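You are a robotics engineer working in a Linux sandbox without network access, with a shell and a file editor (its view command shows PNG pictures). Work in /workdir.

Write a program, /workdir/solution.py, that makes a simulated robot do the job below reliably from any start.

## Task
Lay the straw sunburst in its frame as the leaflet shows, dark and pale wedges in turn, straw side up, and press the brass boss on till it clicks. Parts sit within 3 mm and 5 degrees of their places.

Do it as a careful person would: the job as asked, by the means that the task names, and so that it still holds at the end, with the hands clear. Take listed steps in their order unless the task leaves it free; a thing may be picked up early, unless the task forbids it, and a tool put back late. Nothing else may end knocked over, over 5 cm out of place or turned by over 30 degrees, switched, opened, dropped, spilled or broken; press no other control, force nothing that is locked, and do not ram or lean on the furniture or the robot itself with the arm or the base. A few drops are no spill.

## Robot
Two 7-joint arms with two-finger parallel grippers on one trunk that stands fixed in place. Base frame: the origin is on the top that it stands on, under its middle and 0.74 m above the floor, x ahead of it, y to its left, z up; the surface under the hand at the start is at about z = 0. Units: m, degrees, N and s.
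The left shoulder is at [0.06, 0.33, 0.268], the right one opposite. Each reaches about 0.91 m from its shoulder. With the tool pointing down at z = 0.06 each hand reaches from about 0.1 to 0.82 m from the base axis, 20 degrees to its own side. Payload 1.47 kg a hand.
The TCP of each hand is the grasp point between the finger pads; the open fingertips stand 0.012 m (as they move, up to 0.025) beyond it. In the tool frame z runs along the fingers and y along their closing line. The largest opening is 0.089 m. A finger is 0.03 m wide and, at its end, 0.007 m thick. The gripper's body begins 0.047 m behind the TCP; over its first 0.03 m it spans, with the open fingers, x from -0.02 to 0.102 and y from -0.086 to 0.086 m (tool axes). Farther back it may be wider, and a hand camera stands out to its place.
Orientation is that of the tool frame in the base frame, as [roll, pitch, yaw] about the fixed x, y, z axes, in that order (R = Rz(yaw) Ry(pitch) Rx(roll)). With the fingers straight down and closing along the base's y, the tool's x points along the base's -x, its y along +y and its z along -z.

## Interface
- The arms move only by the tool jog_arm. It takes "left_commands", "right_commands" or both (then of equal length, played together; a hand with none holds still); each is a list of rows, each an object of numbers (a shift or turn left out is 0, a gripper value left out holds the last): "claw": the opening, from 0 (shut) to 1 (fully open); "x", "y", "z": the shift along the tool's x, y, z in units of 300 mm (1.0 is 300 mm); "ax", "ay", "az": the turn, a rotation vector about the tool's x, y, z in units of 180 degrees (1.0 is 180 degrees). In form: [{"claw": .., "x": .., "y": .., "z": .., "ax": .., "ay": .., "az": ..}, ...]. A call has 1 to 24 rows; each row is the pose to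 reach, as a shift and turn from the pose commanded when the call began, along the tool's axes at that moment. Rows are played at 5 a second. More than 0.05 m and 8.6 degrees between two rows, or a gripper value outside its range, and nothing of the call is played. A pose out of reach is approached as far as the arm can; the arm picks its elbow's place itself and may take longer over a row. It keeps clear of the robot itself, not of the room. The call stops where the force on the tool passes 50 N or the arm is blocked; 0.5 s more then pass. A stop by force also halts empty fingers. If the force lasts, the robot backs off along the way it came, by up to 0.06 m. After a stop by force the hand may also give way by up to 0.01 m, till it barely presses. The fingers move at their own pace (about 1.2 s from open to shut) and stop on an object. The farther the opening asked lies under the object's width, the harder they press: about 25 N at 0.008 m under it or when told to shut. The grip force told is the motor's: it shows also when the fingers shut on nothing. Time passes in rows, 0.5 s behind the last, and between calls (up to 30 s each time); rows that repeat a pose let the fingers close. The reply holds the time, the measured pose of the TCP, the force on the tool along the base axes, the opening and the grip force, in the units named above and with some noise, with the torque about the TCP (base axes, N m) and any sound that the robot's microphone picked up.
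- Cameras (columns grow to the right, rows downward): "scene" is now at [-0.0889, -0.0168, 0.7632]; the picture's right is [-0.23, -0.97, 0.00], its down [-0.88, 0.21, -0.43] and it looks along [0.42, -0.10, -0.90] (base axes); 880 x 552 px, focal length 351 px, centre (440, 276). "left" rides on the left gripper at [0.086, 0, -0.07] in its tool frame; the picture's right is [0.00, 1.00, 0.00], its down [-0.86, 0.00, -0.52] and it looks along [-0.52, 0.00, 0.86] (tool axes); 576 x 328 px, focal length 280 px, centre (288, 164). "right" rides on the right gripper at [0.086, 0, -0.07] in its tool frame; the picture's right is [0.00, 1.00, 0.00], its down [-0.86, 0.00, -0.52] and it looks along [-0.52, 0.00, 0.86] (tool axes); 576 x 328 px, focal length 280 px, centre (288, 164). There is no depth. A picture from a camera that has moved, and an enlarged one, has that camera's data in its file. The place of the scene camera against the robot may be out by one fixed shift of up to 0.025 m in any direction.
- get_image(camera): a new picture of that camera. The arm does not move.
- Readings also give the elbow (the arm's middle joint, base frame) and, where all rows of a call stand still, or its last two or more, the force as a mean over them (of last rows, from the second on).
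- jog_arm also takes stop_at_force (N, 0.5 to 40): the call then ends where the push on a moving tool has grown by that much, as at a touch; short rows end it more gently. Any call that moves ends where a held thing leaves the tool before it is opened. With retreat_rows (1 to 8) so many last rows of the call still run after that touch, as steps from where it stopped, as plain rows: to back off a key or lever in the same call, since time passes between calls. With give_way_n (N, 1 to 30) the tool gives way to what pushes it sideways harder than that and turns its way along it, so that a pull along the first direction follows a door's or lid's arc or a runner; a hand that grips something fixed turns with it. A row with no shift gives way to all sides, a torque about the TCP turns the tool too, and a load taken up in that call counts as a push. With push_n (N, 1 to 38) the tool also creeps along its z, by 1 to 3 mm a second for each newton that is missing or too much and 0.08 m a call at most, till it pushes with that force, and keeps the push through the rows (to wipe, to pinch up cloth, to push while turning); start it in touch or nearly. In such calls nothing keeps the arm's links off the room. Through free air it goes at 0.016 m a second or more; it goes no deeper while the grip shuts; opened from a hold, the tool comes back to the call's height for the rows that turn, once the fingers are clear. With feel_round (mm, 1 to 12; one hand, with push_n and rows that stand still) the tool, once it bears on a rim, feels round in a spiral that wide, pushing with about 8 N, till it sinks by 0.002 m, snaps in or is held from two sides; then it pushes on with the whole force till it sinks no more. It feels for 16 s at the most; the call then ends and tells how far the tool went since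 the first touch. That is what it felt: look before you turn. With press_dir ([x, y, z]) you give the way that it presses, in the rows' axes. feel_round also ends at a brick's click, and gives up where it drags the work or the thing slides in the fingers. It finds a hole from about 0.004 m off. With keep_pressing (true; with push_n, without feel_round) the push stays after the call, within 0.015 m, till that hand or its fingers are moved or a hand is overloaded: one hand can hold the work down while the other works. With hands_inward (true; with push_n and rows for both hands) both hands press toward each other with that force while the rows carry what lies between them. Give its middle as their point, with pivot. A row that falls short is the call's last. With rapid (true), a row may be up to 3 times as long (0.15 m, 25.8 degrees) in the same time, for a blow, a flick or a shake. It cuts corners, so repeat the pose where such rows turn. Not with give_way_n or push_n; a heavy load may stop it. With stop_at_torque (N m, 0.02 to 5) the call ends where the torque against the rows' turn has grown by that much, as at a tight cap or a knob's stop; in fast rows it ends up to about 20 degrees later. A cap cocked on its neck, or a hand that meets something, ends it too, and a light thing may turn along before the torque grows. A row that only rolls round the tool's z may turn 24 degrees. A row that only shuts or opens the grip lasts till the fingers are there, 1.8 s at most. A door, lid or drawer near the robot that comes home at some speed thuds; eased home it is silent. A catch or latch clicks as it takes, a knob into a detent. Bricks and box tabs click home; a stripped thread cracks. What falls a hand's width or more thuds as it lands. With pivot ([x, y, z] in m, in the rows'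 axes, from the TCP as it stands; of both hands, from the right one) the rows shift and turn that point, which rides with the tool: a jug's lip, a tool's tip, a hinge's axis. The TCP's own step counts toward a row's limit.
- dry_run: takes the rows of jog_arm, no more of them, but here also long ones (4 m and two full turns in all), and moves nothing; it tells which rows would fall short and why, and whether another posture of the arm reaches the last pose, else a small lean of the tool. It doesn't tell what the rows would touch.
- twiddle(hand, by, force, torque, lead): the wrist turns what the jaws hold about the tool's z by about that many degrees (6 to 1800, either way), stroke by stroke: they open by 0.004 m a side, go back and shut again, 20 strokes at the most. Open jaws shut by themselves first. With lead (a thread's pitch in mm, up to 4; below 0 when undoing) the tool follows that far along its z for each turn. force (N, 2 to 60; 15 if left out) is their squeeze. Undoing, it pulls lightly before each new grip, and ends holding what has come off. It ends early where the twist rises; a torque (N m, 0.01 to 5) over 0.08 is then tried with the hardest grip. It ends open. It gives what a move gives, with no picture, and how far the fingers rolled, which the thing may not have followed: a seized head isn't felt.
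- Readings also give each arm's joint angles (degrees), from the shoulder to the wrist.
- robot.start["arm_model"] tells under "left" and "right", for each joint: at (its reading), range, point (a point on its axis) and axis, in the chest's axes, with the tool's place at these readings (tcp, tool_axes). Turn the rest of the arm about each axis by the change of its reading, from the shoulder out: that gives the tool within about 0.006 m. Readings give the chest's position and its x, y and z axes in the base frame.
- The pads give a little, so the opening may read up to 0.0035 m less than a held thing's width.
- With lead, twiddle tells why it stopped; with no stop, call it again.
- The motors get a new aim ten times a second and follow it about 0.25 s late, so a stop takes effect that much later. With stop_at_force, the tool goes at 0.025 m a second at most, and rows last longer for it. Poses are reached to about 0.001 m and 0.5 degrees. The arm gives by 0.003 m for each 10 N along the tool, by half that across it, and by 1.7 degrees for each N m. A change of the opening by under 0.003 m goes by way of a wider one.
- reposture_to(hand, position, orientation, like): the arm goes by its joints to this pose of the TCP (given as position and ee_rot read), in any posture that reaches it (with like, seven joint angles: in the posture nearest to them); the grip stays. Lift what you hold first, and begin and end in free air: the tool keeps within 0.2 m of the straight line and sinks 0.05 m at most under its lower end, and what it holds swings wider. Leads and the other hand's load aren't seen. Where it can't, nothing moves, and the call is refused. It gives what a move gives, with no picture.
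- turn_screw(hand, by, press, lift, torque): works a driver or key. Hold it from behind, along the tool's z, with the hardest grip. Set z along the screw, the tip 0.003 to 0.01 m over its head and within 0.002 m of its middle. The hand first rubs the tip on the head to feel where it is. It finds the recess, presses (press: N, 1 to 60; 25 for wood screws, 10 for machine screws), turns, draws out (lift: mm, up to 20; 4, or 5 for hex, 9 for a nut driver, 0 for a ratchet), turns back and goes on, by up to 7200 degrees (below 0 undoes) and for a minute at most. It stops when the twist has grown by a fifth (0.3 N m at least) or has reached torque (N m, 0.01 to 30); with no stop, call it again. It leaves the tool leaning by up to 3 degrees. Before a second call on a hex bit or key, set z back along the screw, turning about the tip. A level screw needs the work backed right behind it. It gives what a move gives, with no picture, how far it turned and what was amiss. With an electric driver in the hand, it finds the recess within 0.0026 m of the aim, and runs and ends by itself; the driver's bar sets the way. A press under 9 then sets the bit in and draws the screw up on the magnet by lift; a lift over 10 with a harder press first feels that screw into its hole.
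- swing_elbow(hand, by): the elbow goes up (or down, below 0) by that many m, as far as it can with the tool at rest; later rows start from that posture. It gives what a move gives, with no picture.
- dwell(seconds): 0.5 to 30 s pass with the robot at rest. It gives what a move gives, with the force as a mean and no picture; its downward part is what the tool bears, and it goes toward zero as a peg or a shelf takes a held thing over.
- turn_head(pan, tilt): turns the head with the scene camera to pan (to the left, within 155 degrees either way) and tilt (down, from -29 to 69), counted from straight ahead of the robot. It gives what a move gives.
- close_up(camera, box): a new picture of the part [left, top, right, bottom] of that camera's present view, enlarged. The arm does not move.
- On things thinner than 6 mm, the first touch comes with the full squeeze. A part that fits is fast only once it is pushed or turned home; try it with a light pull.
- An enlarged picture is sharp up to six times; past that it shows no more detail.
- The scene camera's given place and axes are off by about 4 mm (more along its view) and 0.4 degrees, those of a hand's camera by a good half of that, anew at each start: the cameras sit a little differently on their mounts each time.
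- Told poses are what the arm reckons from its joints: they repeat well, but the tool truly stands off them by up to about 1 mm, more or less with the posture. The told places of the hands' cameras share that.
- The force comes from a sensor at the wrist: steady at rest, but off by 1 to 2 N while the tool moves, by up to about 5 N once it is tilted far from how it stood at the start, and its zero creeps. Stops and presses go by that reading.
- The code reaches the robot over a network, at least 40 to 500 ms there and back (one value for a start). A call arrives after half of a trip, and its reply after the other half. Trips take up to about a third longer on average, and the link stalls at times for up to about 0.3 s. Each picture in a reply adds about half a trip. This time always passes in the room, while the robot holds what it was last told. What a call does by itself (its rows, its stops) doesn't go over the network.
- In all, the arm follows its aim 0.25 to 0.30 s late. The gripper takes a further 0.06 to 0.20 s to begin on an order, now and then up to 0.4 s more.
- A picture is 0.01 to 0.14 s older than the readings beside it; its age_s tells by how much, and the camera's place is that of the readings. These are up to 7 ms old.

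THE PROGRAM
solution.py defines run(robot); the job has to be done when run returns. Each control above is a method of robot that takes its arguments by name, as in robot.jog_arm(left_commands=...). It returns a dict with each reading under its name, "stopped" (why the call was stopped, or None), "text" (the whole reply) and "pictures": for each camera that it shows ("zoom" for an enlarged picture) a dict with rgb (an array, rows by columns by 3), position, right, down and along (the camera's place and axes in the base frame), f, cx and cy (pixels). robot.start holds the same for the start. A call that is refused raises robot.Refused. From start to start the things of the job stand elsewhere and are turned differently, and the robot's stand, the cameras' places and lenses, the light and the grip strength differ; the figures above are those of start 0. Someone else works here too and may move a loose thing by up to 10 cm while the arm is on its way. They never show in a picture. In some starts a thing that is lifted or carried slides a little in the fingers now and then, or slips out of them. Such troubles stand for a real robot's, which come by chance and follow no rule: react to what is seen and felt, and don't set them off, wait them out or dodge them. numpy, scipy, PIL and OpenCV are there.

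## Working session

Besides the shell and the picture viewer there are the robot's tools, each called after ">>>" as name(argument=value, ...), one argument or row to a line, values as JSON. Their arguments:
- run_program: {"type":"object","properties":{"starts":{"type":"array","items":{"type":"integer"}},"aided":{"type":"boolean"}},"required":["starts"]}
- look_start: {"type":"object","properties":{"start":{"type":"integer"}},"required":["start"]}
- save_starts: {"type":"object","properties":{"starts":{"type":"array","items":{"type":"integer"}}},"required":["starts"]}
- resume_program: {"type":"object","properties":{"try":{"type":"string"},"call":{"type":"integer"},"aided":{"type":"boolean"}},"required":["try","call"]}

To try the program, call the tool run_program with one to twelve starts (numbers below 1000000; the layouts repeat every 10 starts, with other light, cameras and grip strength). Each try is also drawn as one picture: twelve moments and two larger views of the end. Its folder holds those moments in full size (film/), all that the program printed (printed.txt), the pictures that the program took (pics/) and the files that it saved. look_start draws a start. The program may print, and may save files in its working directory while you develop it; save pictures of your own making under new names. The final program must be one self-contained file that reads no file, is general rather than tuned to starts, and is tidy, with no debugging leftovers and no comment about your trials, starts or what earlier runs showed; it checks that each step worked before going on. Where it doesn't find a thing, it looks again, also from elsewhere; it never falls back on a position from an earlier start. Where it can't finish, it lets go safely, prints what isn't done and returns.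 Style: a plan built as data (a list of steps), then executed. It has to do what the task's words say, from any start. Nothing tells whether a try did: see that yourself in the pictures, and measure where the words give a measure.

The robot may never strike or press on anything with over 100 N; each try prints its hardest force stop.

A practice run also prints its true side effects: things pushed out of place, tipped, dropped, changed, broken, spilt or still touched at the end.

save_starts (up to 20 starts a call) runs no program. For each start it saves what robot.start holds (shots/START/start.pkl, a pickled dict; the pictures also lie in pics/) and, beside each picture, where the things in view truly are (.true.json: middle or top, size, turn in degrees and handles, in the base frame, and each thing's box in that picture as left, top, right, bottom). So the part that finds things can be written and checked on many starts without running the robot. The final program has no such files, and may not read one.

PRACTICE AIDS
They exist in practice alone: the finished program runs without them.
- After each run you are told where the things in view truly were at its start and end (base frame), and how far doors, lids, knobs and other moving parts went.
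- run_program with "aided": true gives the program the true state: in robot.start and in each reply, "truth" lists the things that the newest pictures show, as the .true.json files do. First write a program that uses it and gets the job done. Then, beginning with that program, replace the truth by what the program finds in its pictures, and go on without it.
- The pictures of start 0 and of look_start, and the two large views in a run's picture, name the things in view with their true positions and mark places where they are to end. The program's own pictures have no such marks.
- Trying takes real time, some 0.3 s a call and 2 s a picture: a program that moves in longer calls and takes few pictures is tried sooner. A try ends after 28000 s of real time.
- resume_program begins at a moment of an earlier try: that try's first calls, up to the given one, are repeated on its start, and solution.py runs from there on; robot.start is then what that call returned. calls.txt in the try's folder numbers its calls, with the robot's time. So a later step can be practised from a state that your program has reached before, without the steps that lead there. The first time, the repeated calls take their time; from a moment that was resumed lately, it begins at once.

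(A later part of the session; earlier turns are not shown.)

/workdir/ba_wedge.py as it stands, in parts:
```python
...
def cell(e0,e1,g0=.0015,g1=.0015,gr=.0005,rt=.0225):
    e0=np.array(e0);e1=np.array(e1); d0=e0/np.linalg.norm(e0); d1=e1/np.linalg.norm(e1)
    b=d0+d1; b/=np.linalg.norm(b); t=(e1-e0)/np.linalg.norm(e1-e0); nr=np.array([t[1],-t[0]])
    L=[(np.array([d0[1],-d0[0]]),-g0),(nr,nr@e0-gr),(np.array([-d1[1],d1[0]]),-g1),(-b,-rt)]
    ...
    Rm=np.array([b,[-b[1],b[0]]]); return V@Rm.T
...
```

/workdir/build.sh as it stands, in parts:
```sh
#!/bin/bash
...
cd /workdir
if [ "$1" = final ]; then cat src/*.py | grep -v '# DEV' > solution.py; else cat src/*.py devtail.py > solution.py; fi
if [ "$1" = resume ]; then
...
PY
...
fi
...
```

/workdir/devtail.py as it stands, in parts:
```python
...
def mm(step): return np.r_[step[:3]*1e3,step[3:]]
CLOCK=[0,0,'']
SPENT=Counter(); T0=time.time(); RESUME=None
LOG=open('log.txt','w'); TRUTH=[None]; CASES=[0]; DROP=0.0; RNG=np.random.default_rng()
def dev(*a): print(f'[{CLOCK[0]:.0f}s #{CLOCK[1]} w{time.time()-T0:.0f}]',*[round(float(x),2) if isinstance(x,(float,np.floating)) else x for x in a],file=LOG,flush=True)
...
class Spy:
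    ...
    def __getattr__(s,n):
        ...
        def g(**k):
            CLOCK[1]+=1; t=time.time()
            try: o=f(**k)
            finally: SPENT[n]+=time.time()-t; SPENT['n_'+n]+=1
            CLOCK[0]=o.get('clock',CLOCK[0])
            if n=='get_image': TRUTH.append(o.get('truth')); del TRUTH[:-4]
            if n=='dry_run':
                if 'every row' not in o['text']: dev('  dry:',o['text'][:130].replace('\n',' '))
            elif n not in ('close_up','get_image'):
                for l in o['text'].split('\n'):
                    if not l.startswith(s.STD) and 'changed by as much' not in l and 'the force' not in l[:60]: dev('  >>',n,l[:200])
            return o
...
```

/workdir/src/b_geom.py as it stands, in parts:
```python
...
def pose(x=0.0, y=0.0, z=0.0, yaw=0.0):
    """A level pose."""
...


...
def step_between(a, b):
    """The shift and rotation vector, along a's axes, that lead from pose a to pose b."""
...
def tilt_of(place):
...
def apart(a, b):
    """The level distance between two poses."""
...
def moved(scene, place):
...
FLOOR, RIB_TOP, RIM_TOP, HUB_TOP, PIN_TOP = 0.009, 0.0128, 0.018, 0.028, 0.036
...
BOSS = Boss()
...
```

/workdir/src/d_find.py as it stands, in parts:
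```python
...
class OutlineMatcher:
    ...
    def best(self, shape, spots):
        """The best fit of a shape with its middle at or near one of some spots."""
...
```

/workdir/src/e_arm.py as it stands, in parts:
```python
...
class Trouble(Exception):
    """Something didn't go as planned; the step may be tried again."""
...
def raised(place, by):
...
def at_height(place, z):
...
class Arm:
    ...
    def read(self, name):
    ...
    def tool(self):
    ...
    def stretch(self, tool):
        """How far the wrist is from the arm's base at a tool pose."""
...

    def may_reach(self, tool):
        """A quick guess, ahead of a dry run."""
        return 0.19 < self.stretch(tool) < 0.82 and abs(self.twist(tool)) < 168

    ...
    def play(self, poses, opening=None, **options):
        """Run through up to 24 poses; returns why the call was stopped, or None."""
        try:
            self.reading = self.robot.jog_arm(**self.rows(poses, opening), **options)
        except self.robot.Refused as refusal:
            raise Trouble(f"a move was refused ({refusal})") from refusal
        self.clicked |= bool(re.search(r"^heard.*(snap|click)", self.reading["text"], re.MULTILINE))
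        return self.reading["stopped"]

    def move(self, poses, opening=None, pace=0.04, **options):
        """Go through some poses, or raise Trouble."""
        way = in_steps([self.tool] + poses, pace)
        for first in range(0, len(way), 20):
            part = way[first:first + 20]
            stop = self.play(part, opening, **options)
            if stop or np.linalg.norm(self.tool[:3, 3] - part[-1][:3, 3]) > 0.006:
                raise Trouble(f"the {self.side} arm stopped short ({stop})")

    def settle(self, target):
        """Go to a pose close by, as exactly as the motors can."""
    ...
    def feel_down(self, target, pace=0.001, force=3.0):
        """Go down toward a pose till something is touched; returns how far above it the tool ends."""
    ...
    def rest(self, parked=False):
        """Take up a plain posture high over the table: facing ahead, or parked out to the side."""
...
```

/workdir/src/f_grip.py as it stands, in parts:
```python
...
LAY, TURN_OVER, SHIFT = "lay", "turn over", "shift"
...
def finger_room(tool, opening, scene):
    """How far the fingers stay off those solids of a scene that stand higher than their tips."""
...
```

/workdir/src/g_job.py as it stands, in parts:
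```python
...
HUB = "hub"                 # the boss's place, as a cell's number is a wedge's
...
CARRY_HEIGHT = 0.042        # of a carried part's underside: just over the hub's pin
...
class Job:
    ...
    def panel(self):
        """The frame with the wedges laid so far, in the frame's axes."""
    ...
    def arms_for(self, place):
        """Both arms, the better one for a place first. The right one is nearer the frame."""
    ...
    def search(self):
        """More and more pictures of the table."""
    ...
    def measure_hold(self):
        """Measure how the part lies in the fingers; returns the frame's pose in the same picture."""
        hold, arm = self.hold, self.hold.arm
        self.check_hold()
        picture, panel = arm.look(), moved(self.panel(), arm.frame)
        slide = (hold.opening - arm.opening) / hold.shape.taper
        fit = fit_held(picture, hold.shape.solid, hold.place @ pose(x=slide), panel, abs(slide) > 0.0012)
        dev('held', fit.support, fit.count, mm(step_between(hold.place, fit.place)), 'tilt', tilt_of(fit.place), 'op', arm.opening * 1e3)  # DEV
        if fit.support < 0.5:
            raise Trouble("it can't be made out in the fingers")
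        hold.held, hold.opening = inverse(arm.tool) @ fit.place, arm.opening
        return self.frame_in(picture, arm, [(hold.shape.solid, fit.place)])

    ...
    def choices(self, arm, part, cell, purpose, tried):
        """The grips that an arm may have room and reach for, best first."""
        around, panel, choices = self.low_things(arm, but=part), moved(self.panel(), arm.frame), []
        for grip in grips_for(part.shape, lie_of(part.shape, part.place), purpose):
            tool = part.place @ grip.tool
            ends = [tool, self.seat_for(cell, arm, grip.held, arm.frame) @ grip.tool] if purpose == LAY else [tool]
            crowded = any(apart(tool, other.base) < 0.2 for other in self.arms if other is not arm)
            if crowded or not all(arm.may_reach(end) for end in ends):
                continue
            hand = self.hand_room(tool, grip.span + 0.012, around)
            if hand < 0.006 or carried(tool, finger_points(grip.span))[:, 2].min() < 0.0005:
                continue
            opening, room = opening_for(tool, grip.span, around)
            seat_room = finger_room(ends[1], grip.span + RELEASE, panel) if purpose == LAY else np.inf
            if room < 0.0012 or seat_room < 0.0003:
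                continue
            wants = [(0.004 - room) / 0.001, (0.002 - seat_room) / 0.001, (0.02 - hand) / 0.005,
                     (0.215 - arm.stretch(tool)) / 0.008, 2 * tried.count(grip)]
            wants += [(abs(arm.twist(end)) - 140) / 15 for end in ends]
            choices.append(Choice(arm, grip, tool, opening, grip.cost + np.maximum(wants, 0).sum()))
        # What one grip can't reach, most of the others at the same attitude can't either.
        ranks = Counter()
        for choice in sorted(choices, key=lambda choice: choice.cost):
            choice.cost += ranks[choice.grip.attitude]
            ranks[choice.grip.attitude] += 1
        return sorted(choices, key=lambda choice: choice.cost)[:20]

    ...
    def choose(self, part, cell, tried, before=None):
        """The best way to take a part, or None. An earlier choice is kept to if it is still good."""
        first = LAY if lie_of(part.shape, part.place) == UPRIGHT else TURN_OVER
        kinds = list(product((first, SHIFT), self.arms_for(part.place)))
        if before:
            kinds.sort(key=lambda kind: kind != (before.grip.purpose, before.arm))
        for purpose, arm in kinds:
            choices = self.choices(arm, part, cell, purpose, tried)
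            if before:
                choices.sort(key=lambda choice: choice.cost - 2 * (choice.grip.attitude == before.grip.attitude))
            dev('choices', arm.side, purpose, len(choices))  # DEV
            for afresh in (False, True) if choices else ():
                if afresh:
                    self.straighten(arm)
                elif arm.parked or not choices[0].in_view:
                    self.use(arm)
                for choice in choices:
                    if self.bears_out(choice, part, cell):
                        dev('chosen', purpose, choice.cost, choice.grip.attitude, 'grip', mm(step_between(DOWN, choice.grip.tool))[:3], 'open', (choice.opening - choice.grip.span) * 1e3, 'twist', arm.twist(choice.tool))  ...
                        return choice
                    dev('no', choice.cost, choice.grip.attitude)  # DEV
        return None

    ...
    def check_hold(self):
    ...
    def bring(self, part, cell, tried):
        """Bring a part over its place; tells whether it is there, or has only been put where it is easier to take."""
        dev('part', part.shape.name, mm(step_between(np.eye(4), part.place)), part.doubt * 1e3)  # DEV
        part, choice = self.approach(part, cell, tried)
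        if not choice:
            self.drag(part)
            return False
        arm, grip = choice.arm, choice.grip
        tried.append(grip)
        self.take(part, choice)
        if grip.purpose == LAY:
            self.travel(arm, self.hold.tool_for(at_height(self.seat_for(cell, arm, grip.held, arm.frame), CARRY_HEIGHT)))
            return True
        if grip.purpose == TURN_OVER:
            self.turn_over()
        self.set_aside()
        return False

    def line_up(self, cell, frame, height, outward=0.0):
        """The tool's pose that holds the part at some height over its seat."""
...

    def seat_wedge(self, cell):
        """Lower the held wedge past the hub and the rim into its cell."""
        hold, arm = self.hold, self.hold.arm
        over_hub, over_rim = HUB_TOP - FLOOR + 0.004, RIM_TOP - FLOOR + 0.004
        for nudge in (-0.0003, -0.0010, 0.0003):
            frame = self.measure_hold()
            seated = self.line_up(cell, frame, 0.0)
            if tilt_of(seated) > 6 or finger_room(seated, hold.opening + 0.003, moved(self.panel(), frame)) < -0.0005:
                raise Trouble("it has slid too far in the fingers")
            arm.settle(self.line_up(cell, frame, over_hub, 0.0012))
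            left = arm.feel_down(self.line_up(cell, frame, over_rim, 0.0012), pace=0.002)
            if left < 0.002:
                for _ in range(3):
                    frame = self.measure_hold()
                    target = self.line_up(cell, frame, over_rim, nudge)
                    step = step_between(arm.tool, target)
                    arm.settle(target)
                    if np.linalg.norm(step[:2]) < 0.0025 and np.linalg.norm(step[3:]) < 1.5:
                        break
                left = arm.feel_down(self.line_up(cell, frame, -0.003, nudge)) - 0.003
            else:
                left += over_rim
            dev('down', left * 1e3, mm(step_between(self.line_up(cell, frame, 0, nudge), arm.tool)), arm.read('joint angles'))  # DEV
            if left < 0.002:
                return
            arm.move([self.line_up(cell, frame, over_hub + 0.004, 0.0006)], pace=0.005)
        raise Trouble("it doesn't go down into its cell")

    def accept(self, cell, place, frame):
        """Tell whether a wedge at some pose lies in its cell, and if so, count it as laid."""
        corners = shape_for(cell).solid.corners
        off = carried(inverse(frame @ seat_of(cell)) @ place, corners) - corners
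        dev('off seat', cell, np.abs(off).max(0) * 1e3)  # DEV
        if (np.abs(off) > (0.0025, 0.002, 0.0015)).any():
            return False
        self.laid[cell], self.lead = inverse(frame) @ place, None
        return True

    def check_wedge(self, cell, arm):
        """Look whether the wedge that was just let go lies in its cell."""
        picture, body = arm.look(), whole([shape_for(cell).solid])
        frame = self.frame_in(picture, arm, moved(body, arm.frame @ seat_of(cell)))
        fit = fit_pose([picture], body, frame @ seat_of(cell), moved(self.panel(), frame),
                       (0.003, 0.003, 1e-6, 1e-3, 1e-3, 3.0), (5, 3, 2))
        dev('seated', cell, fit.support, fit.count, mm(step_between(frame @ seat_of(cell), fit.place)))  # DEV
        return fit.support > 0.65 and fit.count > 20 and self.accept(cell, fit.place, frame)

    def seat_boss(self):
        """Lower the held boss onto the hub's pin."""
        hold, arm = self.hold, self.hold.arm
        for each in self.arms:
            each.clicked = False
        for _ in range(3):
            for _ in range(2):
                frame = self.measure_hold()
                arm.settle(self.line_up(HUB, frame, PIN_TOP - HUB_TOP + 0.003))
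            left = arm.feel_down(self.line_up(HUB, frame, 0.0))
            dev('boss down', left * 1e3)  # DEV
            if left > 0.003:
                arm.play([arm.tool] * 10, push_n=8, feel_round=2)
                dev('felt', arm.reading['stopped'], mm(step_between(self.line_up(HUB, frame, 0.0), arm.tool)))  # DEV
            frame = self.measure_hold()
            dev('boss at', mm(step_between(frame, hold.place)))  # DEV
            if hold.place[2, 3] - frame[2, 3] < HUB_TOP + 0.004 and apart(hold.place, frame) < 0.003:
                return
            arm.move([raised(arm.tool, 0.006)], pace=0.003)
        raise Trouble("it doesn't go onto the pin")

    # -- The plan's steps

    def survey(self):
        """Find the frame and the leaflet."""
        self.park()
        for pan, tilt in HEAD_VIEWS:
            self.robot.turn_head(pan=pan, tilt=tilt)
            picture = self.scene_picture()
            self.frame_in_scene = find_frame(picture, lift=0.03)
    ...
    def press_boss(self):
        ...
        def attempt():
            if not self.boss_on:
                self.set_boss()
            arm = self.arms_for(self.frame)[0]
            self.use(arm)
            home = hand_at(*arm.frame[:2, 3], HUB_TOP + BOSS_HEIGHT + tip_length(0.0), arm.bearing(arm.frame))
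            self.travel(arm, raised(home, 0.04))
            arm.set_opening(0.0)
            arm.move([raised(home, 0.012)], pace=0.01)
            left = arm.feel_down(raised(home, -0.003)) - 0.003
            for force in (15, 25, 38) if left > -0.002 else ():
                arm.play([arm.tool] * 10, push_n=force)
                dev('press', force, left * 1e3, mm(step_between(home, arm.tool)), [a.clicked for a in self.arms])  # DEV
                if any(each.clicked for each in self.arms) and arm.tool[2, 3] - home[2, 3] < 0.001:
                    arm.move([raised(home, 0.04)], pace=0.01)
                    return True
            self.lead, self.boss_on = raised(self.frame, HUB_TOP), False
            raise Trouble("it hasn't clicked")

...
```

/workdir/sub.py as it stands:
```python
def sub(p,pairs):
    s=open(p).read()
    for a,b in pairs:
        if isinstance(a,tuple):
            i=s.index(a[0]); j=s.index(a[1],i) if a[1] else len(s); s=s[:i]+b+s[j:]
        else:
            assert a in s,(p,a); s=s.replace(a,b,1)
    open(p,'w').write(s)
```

```bash
cd /workdir && export OMP_NUM_THREADS=1 && python - <<'E'
from sub import sub
sub('src/c_vision.py',[
("def fit_held(picture, solid, guess, rest, has_slid):","def fit_held(picture, solid, guess, rest, usual):"),
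("""    So it is looked for along the pads, and let sink or tip only where that fits clearly better.
""","""    So it is looked for along the pads, and let sink or tip only where that gives less than the
    `usual` support.
"""),
("""    for spread, margin in ((square, 0.05), (tipped, 0.10)):
        if best.support < (0.85 if has_slid else 0.7):
""","""    for spread, enough, margin in ((square, 0.8, 0.05), (tipped, usual, 0.10)):
        if best.support < enough:
"""),
])
sub('src/g_job.py',[
("""        fit = fit_held(picture, hold.shape.solid, hold.place @ pose(x=slide), panel, abs(slide) > 0.0012)
""","""        usual = 0.5 if hold.shape is BOSS else 0.85 if abs(slide) > 0.0012 else 0.68
        fit = fit_held(picture, hold.shape.solid, hold.place @ pose(x=slide), panel, usual)
"""),
("if fit.support < 0.5:\n            raise Trouble(\"it can't be made out","if fit.support < 0.45:\n            raise Trouble(\"it can't be made out"),
# choice of arm after failures
("(0.215 - arm.stretch(tool)) / 0.008, 2 * tried.count(grip)]","(0.215 - arm.stretch(tool)) / 0.008, 2 * sum(old.grip is grip for old in tried)]"),
("""        kinds = list(product((first, SHIFT), self.arms_for(part.place)))
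""","""        failures = Counter((old.grip.purpose, old.arm) for old in tried if apart(old.tool, part.place) < 0.06)
        arms = sorted(self.arms_for(part.place), key=lambda arm: apart(arm.base, part.place) < 0.225)
        kinds = sorted(product((first, SHIFT), arms), key=lambda kind: failures[kind] // 2)
"""),
("        tried.append(grip)\n","        tried.append(choice)\n"),
(("    def seat_wedge(self, cell):","    def accept("),'''    def lower(self, cell, outward):
        """Lower the held wedge past the hub and the rim; returns how far above its seat it comes to rest."""
        arm, frame = self.hold.arm, self.measure_hold()
        over_hub, over_rim = HUB_TOP - FLOOR + 0.004, RIM_TOP - FLOOR + 0.003
        seated = self.line_up(cell, frame, 0.0)
        if tilt_of(seated) > 6 or finger_room(seated, arm.opening + 0.003, moved(self.panel(), frame)) < -0.0005:
            raise Trouble("it has slid too far in the fingers")
        arm.settle(self.line_up(cell, frame, over_hub, 0.0012))
        left = arm.feel_down(self.line_up(cell, frame, over_rim, 0.0012), pace=0.002)
        if left > 0.002:
            return over_rim + left
        for _ in range(3):
            target = self.line_up(cell, self.measure_hold(), over_rim, outward)
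            step = step_between(arm.tool, target)
            arm.settle(target)
            if np.linalg.norm(step[:2]) < 0.0025 and np.linalg.norm(step[3:]) < 1.5:
                break
        below = raised(target, -over_rim - 0.003)
        left = arm.feel_down(below) - 0.003
        if 0.0015 < left < 0.0045:
            dev('again', left * 1e3)  # DEV
            left = arm.feel_down(below, force=5.0) - 0.003
        dev('down', left * 1e3, outward * 1e3, mm(step_between(below, arm.tool)), arm.read('joint angles'))  # DEV
        return left

    def seat_wedge(self, cell):
        """Set the held wedge into its cell. Where it catches tells which way to shift it for the next go."""
        arm, outward = self.hold.arm, -0.0003
        for _ in range(4):
            left = self.lower(cell, outward)
            if left < 0.0025:
                return
            on_rim = 0.0035 < left < RIM_TOP - FLOOR + 0.002
            outward += -0.0006 if on_rim else 0.0004
            arm.move([raised(arm.tool, max(CARRY_HEIGHT - 0.006 - FLOOR - left, 0.004))], pace=0.005)
        raise Trouble("it doesn't go down into its cell")

'''),
("""                       (0.003, 0.003, 1e-6, 1e-3, 1e-3, 3.0), (5, 3, 2))""","""                       (0.001, 0.001, 1e-6, 1e-3, 1e-3, 1.5), (5, 3, 2))"""),
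("return fit.support > 0.65 and fit.count > 20","return fit.support > 0.6 and fit.count > 20"),
(("    def seat_boss(self):","    # -- The plan's steps"),'''    def seat_boss(self):
        """Lower the held boss onto the hub's pin, feeling for it with a light push."""
        hold, arm = self.hold, self.hold.arm
        for each in self.arms:
            each.clicked = False
        for _ in range(3):
            for _ in range(2):
                frame = self.measure_hold()
                arm.settle(self.line_up(HUB, frame, PIN_TOP - HUB_TOP + 0.003))
            left = arm.feel_down(self.line_up(HUB, frame, 0.0))
            dev('boss down', left * 1e3)  # DEV
            if not arm.clicked:
                arm.play([arm.tool] * 10, push_n=8, feel_round=3)
            self.check_hold()
            dev('boss at', arm.reading['stopped'], mm(step_between(frame, hold.place)))  # DEV
            if arm.clicked or hold.bottom < HUB_TOP + 0.003 and apart(hold.place, frame) < 0.004:
                return
            arm.move([at_height(arm.tool, arm.tool[2, 3] - hold.bottom + CARRY_HEIGHT)], pace=0.003)
        raise Trouble("it doesn't go onto the pin")

'''),
("""            for force in (15, 25, 38) if left > -0.002 else ():""","""            for force in (15, 25, 38) if -0.002 < left < 0.004 else ():"""),
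])
sub('src/e_arm.py',[
("""        self.clicked |= bool(re.search(r"^heard.*(snap|click)", self.reading["text"], re.MULTILINE))
""","""        heard = " ".join(re.findall(r"^heard.*", self.reading["text"], re.MULTILINE))
        for sound in re.findall(r"snap|click|pop", heard):
            self.clicked = sound != "pop"
"""),
("""            part = way[first:first + 20]
            stop = self.play(part, opening, **options)
            if stop or np.linalg.norm(self.tool[:3, 3] - part[-1][:3, 3]) > 0.006:
                raise Trouble(f"the {self.side} arm stopped short ({stop})")
""","""            part = way[first:first + 20]
            stop = self.play(part, opening, **options)
            if stop or np.linalg.norm(self.tool[:3, 3] - part[-1][:3, 3]) > 0.015:
                raise Trouble(f"the {self.side} arm stopped short ({stop})")
"""),
])
E
grep -n "commanded" runs/017_start*/log.txt | cut -c1-220 | awk -F'>>' '{print $2}' | sed 's/row [0-9]*/row N/' | sort | uniq -c
```

```text
      5 
      1  jog_arm stopped in row N (left hand): the held thing left the tool; the commanded pose is now the measured one
      3  jog_arm stopped in row N (right hand): it sank and bears again, or is held from two sides; the commanded pose is now the measured one
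      4  jog_arm stopped in row N (right hand): the held thing left the tool; the commanded pose is now the measured one
```

```bash
cd /workdir && export OMP_NUM_THREADS=1 && python - <<'E'
from sub import sub
sub('src/e_arm.py',[
("""            if stop or np.linalg.norm(self.tool[:3, 3] - part[-1][:3, 3]) > 0.015:
""","""            if not stop and 0.006 < self.distance_to(part[-1]) < 0.02:
                stop = self.play(part[-1:], opening, **options)
            if stop or self.distance_to(part[-1]) > 0.006:
"""),
('''        """Go through some poses, or raise Trouble."""''','''        """Go through some poses, or raise Trouble. Rows that follow a push end short and are made up for."""'''),
("    def may_reach(self, tool):",'''    def distance_to(self, tool):
        return np.linalg.norm(self.tool[:3, 3] - tool[:3, 3])

    def may_reach(self, tool):'''),
])
sub('src/g_job.py',[
("arm.settle(self.line_up(cell, frame, over_hub, 0.0012))","arm.settle(self.line_up(cell, frame, over_hub, outward + 0.0015))"),
("left = arm.feel_down(self.line_up(cell, frame, over_rim, 0.0012), pace=0.002)","left = arm.feel_down(self.line_up(cell, frame, over_rim, outward + 0.0015), pace=0.002)"),
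("outward += -0.0006 if on_rim else 0.0004","outward = max(outward - 0.0006, -0.0012) if on_rim else outward + 0.0004"),
])
sub('devtail.py',[
("            if n=='get_image': TRUTH","""            for side in ('left','right'):
                if side+'_elbow' in o and n not in ('get_image','dry_run'):
                    e=o[side+'_elbow']
                    if e[2]<0.2 and e[2]<LOWEST.get(side,1)-0.01: LOWEST[side]=e[2]; dev('LOW ELBOW',side,e,o[side+'_joint angles'])
            if n=='get_image': TRUTH"""),
("SPENT=Counter();","LOWEST={}; SPENT=Counter();"),
])
E
(timeout 280 python t2.py 2>&1 | tail -8) & (timeout 280 python t5.py 2>&1 | tail -25); wait
```

```text
shots/0/pics 1.6 18.5 (array([ 289.8 , -136.  ,   -0.56]), 0.97, 156) (array([ 520.49, -153.2 ,    0.19,   -0.42]), array([ 0.07,  0.  , -0.22]), 0.86, 119)
shots/1/pics 1.7 17.9 (array([ 306.78, -135.02,   -0.46]), 0.95, 213) (array([ 546.28, -136.31,    1.59,   -0.49]), array([-0.  , -0.01,  0.02]), 0.96, 109)
shots/2/pics 1.6 17.6 (array([ 348.63, -192.57,    0.1 ]), 0.96, 172) (array([ 588.27, -192.27,    0.21,    0.27]), array([ 0.06,  0.12, -0.44]), 0.79, 118)
shots/3/pics 1.7 7.4 (array([ 350.75, -196.41,   -0.27]), 0.98, 198) (array([ 567.74, -248.29,   -0.06,    0.37]), array([-0.02, -0.03,  0.06]), 0.88, 149)
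shots/4/pics 1.6 15.6 (array([344.49, -91.55,  -0.3 ]), 0.97, 174) (array([586.65, -36.24,   0.65,  -2.2 ]), array([ 0.07,  0.08, -0.3 ]), 0.93, 138)
shots/5/pics 1.6 18.9 (array([ 357.21, -188.92,    0.21]), 0.96, 153) (array([ 591.5 , -117.54,   -0.2 ,    3.84]), array([ 0.13,  0.01, -0.58]), 0.93, 127)
shots/6/pics 1.5 17.1 (array([ 352.09, -192.24,    0.18]), 0.97, 216) (array([ 589.72, -179.05,   -0.55,    0.01]), array([ 0.06,  0.27, -0.47]), 0.74, 110)
shots/7/pics 1.6 23.8 (array([ 349.64, -186.64,    0.1 ]), 0.97, 141) (array([ 589.75, -186.13,    0.23,    0.19]), array([ 0.06,  0.04, -0.4 ]), 0.82, 105)
shots/8/pics 1.6 19.8 (array([ 348.04, -140.79,    0.23]), 0.96, 149) (array([581.69, -75.57,   0.76,   0.32]), array([ 0.13, -0.04, -0.41]), 0.91, 118)
shots/9/pics 1.5 17.9 (array([ 351.36, -184.89,    0.09]), 0.95, 139) (array([ 586.1 , -228.14,   -0.17,    0.67]), array([ 0.04,  0.  , -0.17]), 0.9, 145)
runs/011_sta 1.5 17.3 (array([ 306.51, -134.63,   -0.49]), 0.94, 229) (array([ 545.72, -135.88,    1.82,   -0.49]), array([-0.01,  0.  ,  0.03]), 1.0, 116)
runs/010_sta 1.5 17.1 (array([ 306.63, -134.65,   -0.53]), 0.94, 229) (array([ 545.75, -135.91,    1.92,   -0.49]), array([-0.  , -0.  ,  0.01]), 1.0, 116)
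7 left 0.3 good [1.1 1.3 2.3] bad [] boss []
7 right 0.5 good [1.2 2.2 2.4 3.9 4.  4.4 4.7] bad [] boss [(1.2, [0.48, -0.2])]
8 scene 0.8 good [1.5 1.6 1.6 2.  2.  2.2 2.2 2.3 2.4 2.7 2.7] bad [] boss [(2.3, [0.49, -0.21])]
8 left 0.1 good [1.4] bad [] boss []
8 right 0.3 good [1.  1.6 1.9 4.1] bad [] boss [(1.0, [0.49, -0.21])]
9 scene 0.8 good [1.9 1.9 2.4 2.5 2.5 2.8 2.8 2.9 2.9 3.7 4.  4.4 6. ] bad [(2.5, [0.44, -0.36])] boss [(2.1, [0.55, 0.07])]
9 left 0.3 good [1.5 1.9 3.5 4.3] bad [] boss [(2.5, [0.55, 0.07])]
9 right 0.3 good [2.4 2.8 3.6 3.7] bad [(5.5, [0.57, -0.53])] boss [(1.7, [0.55, 0.07])]
```

```bash
cd /workdir && ./build.sh dev
```

```text
(no output)
```

>>> run_program(
  starts=[4,5,6,7,8,9,10],
  aided=true,
)

```text
start 4: the program ran to its end; ended at 956 s after 653 calls; force stops 0; side effects: none; picture: runs/018_start4/film.png
truly, at the start (base frame, m): thick pale wedge middle [0.237, -0.398, 0.009], turned 164.0 degrees; thin dark wedge middle [0.392, -0.392, 0.005], turned -178.0 degrees; thick pale wedge middle [0.505, -0.008, 0.009], turned -30.0 degrees; thick pale wedge middle [0.512, 0.185, 0.009], turned -176.0 degrees; thin dark wedge middle [0.572, 0.332, 0.005], turned 148.0 degrees; thick pale wedge middle [0.577, -0.347, 0.009], turned 175.0 degrees; thin dark wedge middle [0.406, -0.279, 0.005], turned 6.0 degrees; thick pale wedge middle [0.301, 0.322, 0.009], turned 4.0 degrees; thin dark wedge middle [0.105, 0.127, 0.005], turned 11.0 degrees; thick pale wedge middle [0.401, -0.525, 0.009], turned -12.0 degrees; thin dark wedge middle [0.379, 0.201, 0.005], turned -139.0 degrees; thick pale wedge middle [0.645, -0.483, 0.009], turned 9.0 degrees; thin dark wedge middle [0.209, -0.102, 0.005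], turned -119.0 degrees; thick pale wedge middle [0.412, 0.087, 0.009], turned 177.0 degrees; brass boss middle [0.524, -0.146, 0.009], turned 97.0 degrees; canister lid middle [0.365, 0.715, 0.006], turned 0.0 degrees
truly, at the end (base frame, m): thin dark wedge middle [0.385, -0.011, 0.014], turned 68.0 degrees; thick pale wedge middle [0.35, -0.015, 0.018], turned 90.0 degrees; thin dark wedge middle [0.315, -0.01, 0.014], turned 113.0 degrees; thick pale wedge middle [0.296, -0.022, 0.018], turned 130.0 degrees; thin dark wedge middle [0.294, -0.054, 0.014], turned 150.0 degrees; thick pale wedge middle [0.297, -0.09, 0.018], turned -180.0 degrees; thin dark wedge middle [0.294, -0.125, 0.014], turned -150.0 degrees; thick pale wedge middle [0.295, -0.159, 0.018], turned -130.0 degrees; thin dark wedge middle [0.315, -0.169, 0.014], turned -113.0 degrees; thick pale wedge middle [0.35, -0.165, 0.018], turned -90.0 degrees; thin dark wedge middle [0.386, -0.169, 0.014], turned -67.0 degrees; thick pale wedge middle [0.404, -0.157, 0.018], turned -50.0 degrees; thin dark wedge middle [0.406, -0.126, 0.014], turned -30.0 degrees; thick pale wedge middle [0.403, -0.09, 0.018], turned 0.0 degrees; thin dark wedge middle [0.406, -0.055, 0.014], turned 30.0 degrees; thick pale wedge middle [0.404, -0.023, 0.018], turned 50.0 degrees
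The wedge for cell 4: it doesn't go down into its cell.
The sunburst is laid and the boss has clicked home.

start 5: the program ran to its end; ended at 1011 s after 596 calls; force stops 0; side effects: none; picture: runs/018_start5/film.png
truly, at the start (base frame, m): thin dark wedge middle [0.329, 0.205, 0.005], turned 7.0 degrees; thick pale wedge middle [0.139, -0.168, 0.009], turned 114.0 degrees; thin dark wedge middle [0.216, -0.658, 0.005], turned 38.0 degrees; thick pale wedge middle [0.468, 0.038, 0.009], turned -148.0 degrees; thin dark wedge middle [0.442, -0.573, 0.005], turned 159.0 degrees; thick pale wedge middle [0.193, -0.041, 0.009], turned -109.0 degrees; thin dark wedge middle [0.572, 0.298, 0.005], turned -154.0 degrees; thick pale wedge middle [0.503, -0.464, 0.009], turned 17.0 degrees; thin dark wedge middle [0.452, -0.373, 0.005], turned 2.0 degrees; thick pale wedge middle [0.461, 0.167, 0.009], turned -111.0 degrees; thin dark wedge middle [0.226, 0.058, 0.005], turned -177.0 degrees; thin dark wedge middle [0.396, 0.33, 0.005], turned -171.0 degrees; thick pale wedge middle [0.621, -0.557, 0.009], turned -32.0 degrees; thick pale wedge middle [0.247, 0.31, 0.009], turned 47.0 degrees; brass boss middle [0.495, -0.112, 0.009], turned -144.0 degrees; sunburst leaflet middle [0.678, -0.114, 0.133], turned -86.0 degrees
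truly, at the end (base frame, m): thin dark wedge middle [0.385, -0.11, 0.014], turned 67.0 degrees; thick pale wedge middle [0.35, -0.265, 0.018], turned -90.0 degrees; thin dark wedge middle [0.385, -0.269, 0.014], turned -67.0 degrees; thick pale wedge middle [0.295, -0.122, 0.018], turned 130.0 degrees; thin dark wedge middle [0.293, -0.154, 0.014], turned 150.0 degrees; thick pale wedge middle [0.403, -0.19, 0.018], turned 0.0 degrees; thin dark wedge middle [0.294, -0.225, 0.014], turned -150.0 degrees; thick pale wedge middle [0.404, -0.123, 0.018], turned 50.0 degrees; thin dark wedge middle [0.315, -0.27, 0.014], turned -113.0 degrees; thick pale wedge middle [0.35, -0.114, 0.018], turned 90.0 degrees; thin dark wedge middle [0.315, -0.111, 0.014], turned 113.0 degrees; thick pale wedge middle [0.404, -0.257, 0.018], turned -49.0 degrees; thin dark wedge middle [0.407, -0.226, 0.014], turned -29.0 degrees; thick pale wedge middle [0.297, -0.19, 0.018], turned -180.0 degrees; thin dark wedge middle [0.406, -0.155, 0.014], turned 30.0 degrees; thick pale wedge middle [0.296, -0.258, 0.018], turned -130.0 degrees
The wedge for cell 1: it isn't where it was.
The wedge for cell 3: it isn't where it was.
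The wedge for cell 3: it isn't where it was.
The wedge for cell 3: it isn't where it was.
The sunburst is laid and the boss has clicked home.

start 6: the program ran to its end; ended at 1150 s after 769 calls; force stops 0; side effects: none; picture: runs/018_start6/film.png
truly, at the start (base frame, m): thin dark wedge middle [0.35, 0.074, 0.005], turned 2.0 degrees; thick pale wedge middle [0.321, -0.613, 0.009], turned 9.0 degrees; thin dark wedge middle [0.557, -0.675, 0.005], turned 176.0 degrees; thick pale wedge middle [0.428, -0.01, 0.009], turned -159.0 degrees; thick pale wedge middle [0.215, -0.178, 0.009], turned -81.0 degrees; thin dark wedge middle [0.372, 0.26, 0.005], turned -148.0 degrees; thick pale wedge middle [0.519, -0.529, 0.009], turned -101.0 degrees; thin dark wedge middle [0.469, -0.355, 0.005], turned 40.0 degrees; thick pale wedge middle [0.544, 0.226, 0.009], turned -7.0 degrees; thin dark wedge middle [0.16, 0.018, 0.005], turned 68.0 degrees; thick pale wedge middle [0.384, -0.469, 0.009], turned -170.0 degrees; thin dark wedge middle [0.5, 0.137, 0.005], turned -12.0 degrees; thin dark wedge middle [0.272, -0.375, 0.005], turned -14.0 degrees; thick pale wedge middle [0.239, 0.304, 0.009], turned 11.0 degrees; brass boss middle [0.493, -0.178, 0.009], turned 137.0 degrees; canister lid middle [0.45, 0.615, 0.006], turned 0.0 degrees
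truly, at the end (base frame, m): thin dark wedge middle [0.315, -0.269, 0.014], turned -113.0 degrees; thick pale wedge middle [0.35, -0.265, 0.018], turned -90.0 degrees; thin dark wedge middle [0.315, -0.111, 0.014], turned 113.0 degrees; thick pale wedge middle [0.296, -0.123, 0.018], turned 130.0 degrees; thin dark wedge middle [0.406, -0.225, 0.014], turned -30.0 degrees; thick pale wedge middle [0.403, -0.19, 0.018], turned 0.0 degrees; thin dark wedge middle [0.294, -0.225, 0.014], turned -150.0 degrees; thick pale wedge middle [0.404, -0.123, 0.018], turned 50.0 degrees; thin dark wedge middle [0.385, -0.111, 0.014], turned 67.0 degrees; thick pale wedge middle [0.35, -0.115, 0.018], turned 90.0 degrees; thin dark wedge middle [0.385, -0.269, 0.014], turned -67.0 degrees; thick pale wedge middle [0.404, -0.257, 0.018], turned -50.0 degrees; thin dark wedge middle [0.294, -0.154, 0.014], turned 150.0 degrees; thick pale wedge middle [0.297, -0.19, 0.018], turned 180.0 degrees; thin dark wedge middle [0.407, -0.155, 0.014], turned 30.0 degrees; thick pale wedge middle [0.296, -0.258, 0.018], turned -131.0 degrees
The wedge for cell 3: the fingers met something on the way down.
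The wedge for cell 3: the fingers met something on the way down.
The sunburst is laid and the boss has clicked home.

start 7: the program ran to its end; ended at 985 s after 634 calls; force stops 0; side effects: none; picture: runs/018_start7/film.png
truly, at the start (base frame, m): thin dark wedge middle [0.116, 0.124, 0.005], turned 147.0 degrees; thick pale wedge middle [0.152, -0.217, 0.009], turned 26.0 degrees; thin dark wedge middle [0.327, -0.683, 0.005], turned -79.0 degrees; thick pale wedge middle [0.501, -0.035, 0.009], turned 136.0 degrees; thin dark wedge middle [0.4, -0.551, 0.005], turned 28.0 degrees; thick pale wedge middle [0.384, -0.012, 0.009], turned -175.0 degrees; thin dark wedge middle [0.492, 0.279, 0.005], turned -64.0 degrees; thick pale wedge middle [0.562, -0.517, 0.009], turned 76.0 degrees; thin dark wedge middle [0.389, -0.386, 0.005], turned -31.0 degrees; thick pale wedge middle [0.384, 0.269, 0.009], turned 83.0 degrees; thin dark wedge middle [0.32, 0.13, 0.005], turned 148.0 degrees; thick pale wedge middle [0.487, -0.69, 0.009], turned 81.0 degrees; thin dark wedge middle [0.469, 0.148, 0.005], turned -169.0 degrees; thin dark wedge middle [0.225, -0.438, 0.005], turned 90.0 degrees; thick pale wedge middle [0.181, 0.242, 0.009], turned -11.0 degrees; brass boss middle [0.481, -0.202, 0.009], turned -51.0 degrees
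truly, at the end (base frame, m): thin dark wedge middle [0.315, -0.27, 0.014], turned -113.0 degrees; thick pale wedge middle [0.35, -0.115, 0.018], turned 90.0 degrees; thin dark wedge middle [0.385, -0.269, 0.014], turned -67.0 degrees; thick pale wedge middle [0.296, -0.123, 0.018], turned 130.0 degrees; thin dark wedge middle [0.406, -0.226, 0.014], turned -30.0 degrees; thick pale wedge middle [0.297, -0.19, 0.018], turned -180.0 degrees; thin dark wedge middle [0.294, -0.225, 0.014], turned -150.0 degrees; thick pale wedge middle [0.404, -0.123, 0.018], turned 49.0 degrees; thin dark wedge middle [0.385, -0.111, 0.014], turned 67.0 degrees; thick pale wedge middle [0.35, -0.266, 0.018], turned -90.0 degrees; thin dark wedge middle [0.315, -0.111, 0.014], turned 113.0 degrees; thick pale wedge middle [0.404, -0.257, 0.018], turned -49.0 degrees; thin dark wedge middle [0.294, -0.155, 0.014], turned 150.0 degrees; thick pale wedge middle [0.403, -0.19, 0.018], turned 0.0 degrees; thin dark wedge middle [0.407, -0.155, 0.014], turned 30.0 degrees; thick pale wedge middle [0.296, -0.257, 0.018], turned -130.0 degrees
The wedge for cell 3: it has left the fingers.
The wedge for cell 0: it has left the fingers.
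The sunburst is laid and the boss has clicked home.

start 8: the program ran to its end; ended at 1035 s after 576 calls; force stops 1, the hardest at 50 N; side effects: none; picture: runs/018_start8/film.png
truly, at the start (base frame, m): thick pale wedge middle [0.28, -0.408, 0.009], turned 178.0 degrees; thin dark wedge middle [0.446, -0.484, 0.005], turned -177.0 degrees; thick pale wedge middle [0.192, -0.114, 0.009], turned -96.0 degrees; thick pale wedge middle [0.345, 0.061, 0.009], turned -173.0 degrees; thin dark wedge middle [0.534, 0.022, 0.005], turned -75.0 degrees; thick pale wedge middle [0.545, -0.376, 0.009], turned -66.0 degrees; thin dark wedge middle [0.366, -0.312, 0.005], turned -18.0 degrees; thick pale wedge middle [0.489, 0.233, 0.009], turned -85.0 degrees; thin dark wedge middle [0.193, 0.097, 0.005], turned -90.0 degrees; thick pale wedge middle [0.295, -0.531, 0.009], turned -23.0 degrees; thin dark wedge middle [0.445, 0.068, 0.005], turned 121.0 degrees; thick pale wedge middle [0.53, -0.575, 0.009], turned -139.0 degrees; thin dark wedge middle [0.11, -0.177, 0.005], turned 63.0 degrees; thick pale wedge middle [0.243, 0.238, 0.009], turned -33.0 degrees; brass boss middle [0.49, -0.209, 0.009], turned 59.0 degrees; sunburst leaflet middle [0.679, -0.076, 0.133], turned -90.0 degrees
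truly, at the end (base frame, m): thin dark wedge middle [0.315, -0.219, 0.014], turned -113.0 degrees; thick pale wedge middle [0.28, -0.408, 0.009], turned 178.0 degrees; thin dark wedge middle [0.385, -0.219, 0.014], turned -67.0 degrees; thick pale wedge middle [0.192, -0.114, 0.009], turned -96.0 degrees; thin dark wedge middle [0.406, -0.175, 0.014], turned -30.0 degrees; thick pale wedge middle [0.345, 0.061, 0.009], turned -173.0 degrees; thin dark wedge middle [0.294, -0.175, 0.014], turned -150.0 degrees; thick pale wedge middle [0.545, -0.376, 0.009], turned -66.0 degrees; thin dark wedge middle [0.366, -0.312, 0.005], turned -18.0 degrees; thick pale wedge middle [0.489, 0.233, 0.009], turned -85.0 degrees; thin dark wedge middle [0.193, 0.097, 0.005], turned -90.0 degrees; thick pale wedge middle [0.295, -0.531, 0.009], turned -23.0 degrees; thin dark wedge middle [0.293, -0.104, 0.014], turned 150.0 degrees; thick pale wedge middle [0.53, -0.575, 0.009], turned -139.0 degrees; thin dark wedge middle [0.407, -0.105, 0.014], turned 30.0 degrees; thick pale wedge middle [0.243, 0.238, 0.009], turned -33.0 degrees
The wedge for cell 1: the fingers didn't get it.
The wedge for cell 9: it has slid too far in the fingers.
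The wedge for cell 3: the fingers met something on the way down.
The wedge for cell 3: the fingers met something on the way down.
The wedge for cell 3: the fingers met something on the way down.
The wedge for cell 3: the fingers met something on the way down.
The wedge for cell 3: the fingers met something on the way down.
The wedge for cell 3: the fingers met something on the way down.
The wedge for cell 3: the fingers met something on the way down.
The wedge for cell 3: the fingers met something on the way down.
The wedge for cell 3: the fingers met something on the way down.
The wedge for cell 3: the fingers met something on the way down.
The wedge for cell 3: the fingers met something on the way down.
The wedge for cell 3: the fingers met something on the way down.
The wedge for cell 3: the fingers met something on the way down.
The wedge for cell 3: the fingers met something on the way down.
Stopped: all attempts failed. Not done: lay the dark wedge of cell 3; lay the dark wedge of cell 5; lay the pale wedge of cell 2; lay the pale wedge of cell 0; lay the pale wedge of cell 14; lay the pale wedge of cell 12; lay the pale wedge of cell 4; lay the pale wedge of cell 6; lay the pale wedge of cell 8; lay the pale wedge of cell 10; check the panel; put the boss on; press the boss till it clicks; clear the hands.

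start 9: the program ran to its end; ended at 1043 s after 720 calls; force stops 0; side effects: none; picture: runs/018_start9/film.png
truly, at the start (base frame, m): thin dark wedge middle [0.346, 0.199, 0.005], turned 6.0 degrees; thick pale wedge middle [0.299, -0.419, 0.009], turned -101.0 degrees; thin dark wedge middle [0.559, -0.541, 0.005], turned -107.0 degrees; thick pale wedge middle [0.356, -0.014, 0.009], turned -14.0 degrees; thick pale wedge middle [0.238, -0.025, 0.009], turned -106.0 degrees; thin dark wedge middle [0.486, 0.275, 0.005], turned 37.0 degrees; thick pale wedge middle [0.419, -0.505, 0.009], turned 101.0 degrees; thin dark wedge middle [0.435, -0.366, 0.005], turned -1.0 degrees; thick pale wedge middle [0.596, 0.157, 0.009], turned -162.0 degrees; thin dark wedge middle [0.201, 0.061, 0.005], turned -173.0 degrees; thick pale wedge middle [0.308, -0.546, 0.009], turned -20.0 degrees; thin dark wedge middle [0.287, 0.305, 0.005], turned 10.0 degrees; thick pale wedge middle [0.454, -0.701, 0.009], turned -91.0 degrees; thin dark wedge middle [0.197, -0.181, 0.005], turned -40.0 degrees; thick pale wedge middle [0.42, 0.068, 0.009], turned 176.0 degrees; brass boss middle [0.55, 0.066, 0.009], turned 90.0 degrees
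truly, at the end (base frame, m): thin dark wedge middle [0.314, -0.269, 0.014], turned -113.0 degrees; thick pale wedge middle [0.35, -0.265, 0.018], turned -90.0 degrees; thin dark wedge middle [0.315, -0.111, 0.014], turned 113.0 degrees; thick pale wedge middle [0.296, -0.123, 0.018], turned 130.0 degrees; thin dark wedge middle [0.406, -0.225, 0.014], turned -30.0 degrees; thick pale wedge middle [0.403, -0.19, 0.018], turned 0.0 degrees; thin dark wedge middle [0.294, -0.225, 0.014], turned -151.0 degrees; thick pale wedge middle [0.404, -0.123, 0.018], turned 50.0 degrees; thin dark wedge middle [0.386, -0.111, 0.014], turned 67.0 degrees; thick pale wedge middle [0.35, -0.114, 0.018], turned 90.0 degrees; thin dark wedge middle [0.385, -0.269, 0.014], turned -67.0 degrees; thick pale wedge middle [0.404, -0.257, 0.018], turned -50.0 degrees; thin dark wedge middle [0.294, -0.155, 0.014], turned 150.0 degrees; thick pale wedge middle [0.297, -0.19, 0.018], turned 180.0 degrees; thin dark wedge middle [0.407, -0.154, 0.014], turned 29.0 degrees; thick pale wedge middle [0.296, -0.257, 0.018], turned -130.0 degrees
The wedge for cell 11: it isn't where it was.
The wedge for cell 3: the fingers met something on the way down.
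The wedge for cell 3: the fingers met something on the way down.
The wedge for cell 3: the fingers met something on the way down.
The sunburst is laid and the boss has clicked home.

start 10: the program ran to its end; ended at 1144 s after 630 calls; force stops 0; side effects: none; picture: runs/018_start10/film.png
truly, at the start (base frame, m): thin dark wedge middle [0.468, 0.401, 0.005], turned -178.0 degrees; thick pale wedge middle [0.199, -0.431, 0.009], turned -15.0 degrees; thin dark wedge middle [0.428, -0.459, 0.005], turned -161.0 degrees; thick pale wedge middle [0.41, 0.067, 0.009], turned 180.0 degrees; thick pale wedge middle [0.208, 0.318, 0.009], turned 62.0 degrees; thin dark wedge middle [0.527, 0.174, 0.005], turned -153.0 degrees; thick pale wedge middle [0.487, -0.601, 0.009], turned 75.0 degrees; thin dark wedge middle [0.459, -0.278, 0.005], turned -101.0 degrees; thick pale wedge middle [0.391, 0.274, 0.009], turned 178.0 degrees; thin dark wedge middle [0.159, 0.15, 0.005], turned -6.0 degrees; thick pale wedge middle [0.314, -0.381, 0.009], turned 86.0 degrees; thin dark wedge middle [0.418, 0.166, 0.005], turned -96.0 degrees; thick pale wedge middle [0.11, -0.625, 0.009], turned 175.0 degrees; thin dark wedge middle [0.061, -0.167, 0.005], turned 140.0 degrees; thick pale wedge middle [0.219, 0.042, 0.009], turned -50.0 degrees; brass boss middle [0.45, -0.005, 0.009], turned -142.0 degrees
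truly, at the end (base frame, m): thin dark wedge middle [0.336, -0.061, 0.014], turned 67.0 degrees; thick pale wedge middle [0.3, -0.215, 0.018], turned -90.0 degrees; thin dark wedge middle [0.265, -0.061, 0.014], turned 113.0 degrees; thick pale wedge middle [0.246, -0.073, 0.018], turned 130.0 degrees; thin dark wedge middle [0.357, -0.175, 0.014], turned -30.0 degrees; thick pale wedge middle [0.247, -0.14, 0.018], turned 180.0 degrees; thin dark wedge middle [0.357, -0.104, 0.014], turned 30.0 degrees; thick pale wedge middle [0.354, -0.073, 0.018], turned 50.0 degrees; thin dark wedge middle [0.265, -0.219, 0.014], turned -113.0 degrees; thick pale wedge middle [0.3, -0.063, 0.018], turned 90.0 degrees; thin dark wedge middle [0.335, -0.219, 0.014], turned -67.0 degrees; thick pale wedge middle [0.354, -0.207, 0.018], turned -50.0 degrees; thin dark wedge middle [0.244, -0.105, 0.014], turned 150.0 degrees; thick pale wedge middle [0.353, -0.14, 0.018], turned 0.0 degrees; thin dark wedge middle [0.243, -0.175, 0.014], turned -150.0 degrees; thick pale wedge middle [0.245, -0.209, 0.018], turned -130.0 degrees
The wedge for cell 7: the fingers didn't get it.
The wedge for cell 0: the right arm stopped short (stopped in row 1 (right hand): the held thing left the tool; the commanded pose is now the measured one).
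The wedge for cell 6: it isn't where it was.
The sunburst is laid and the boss has clicked home.
```

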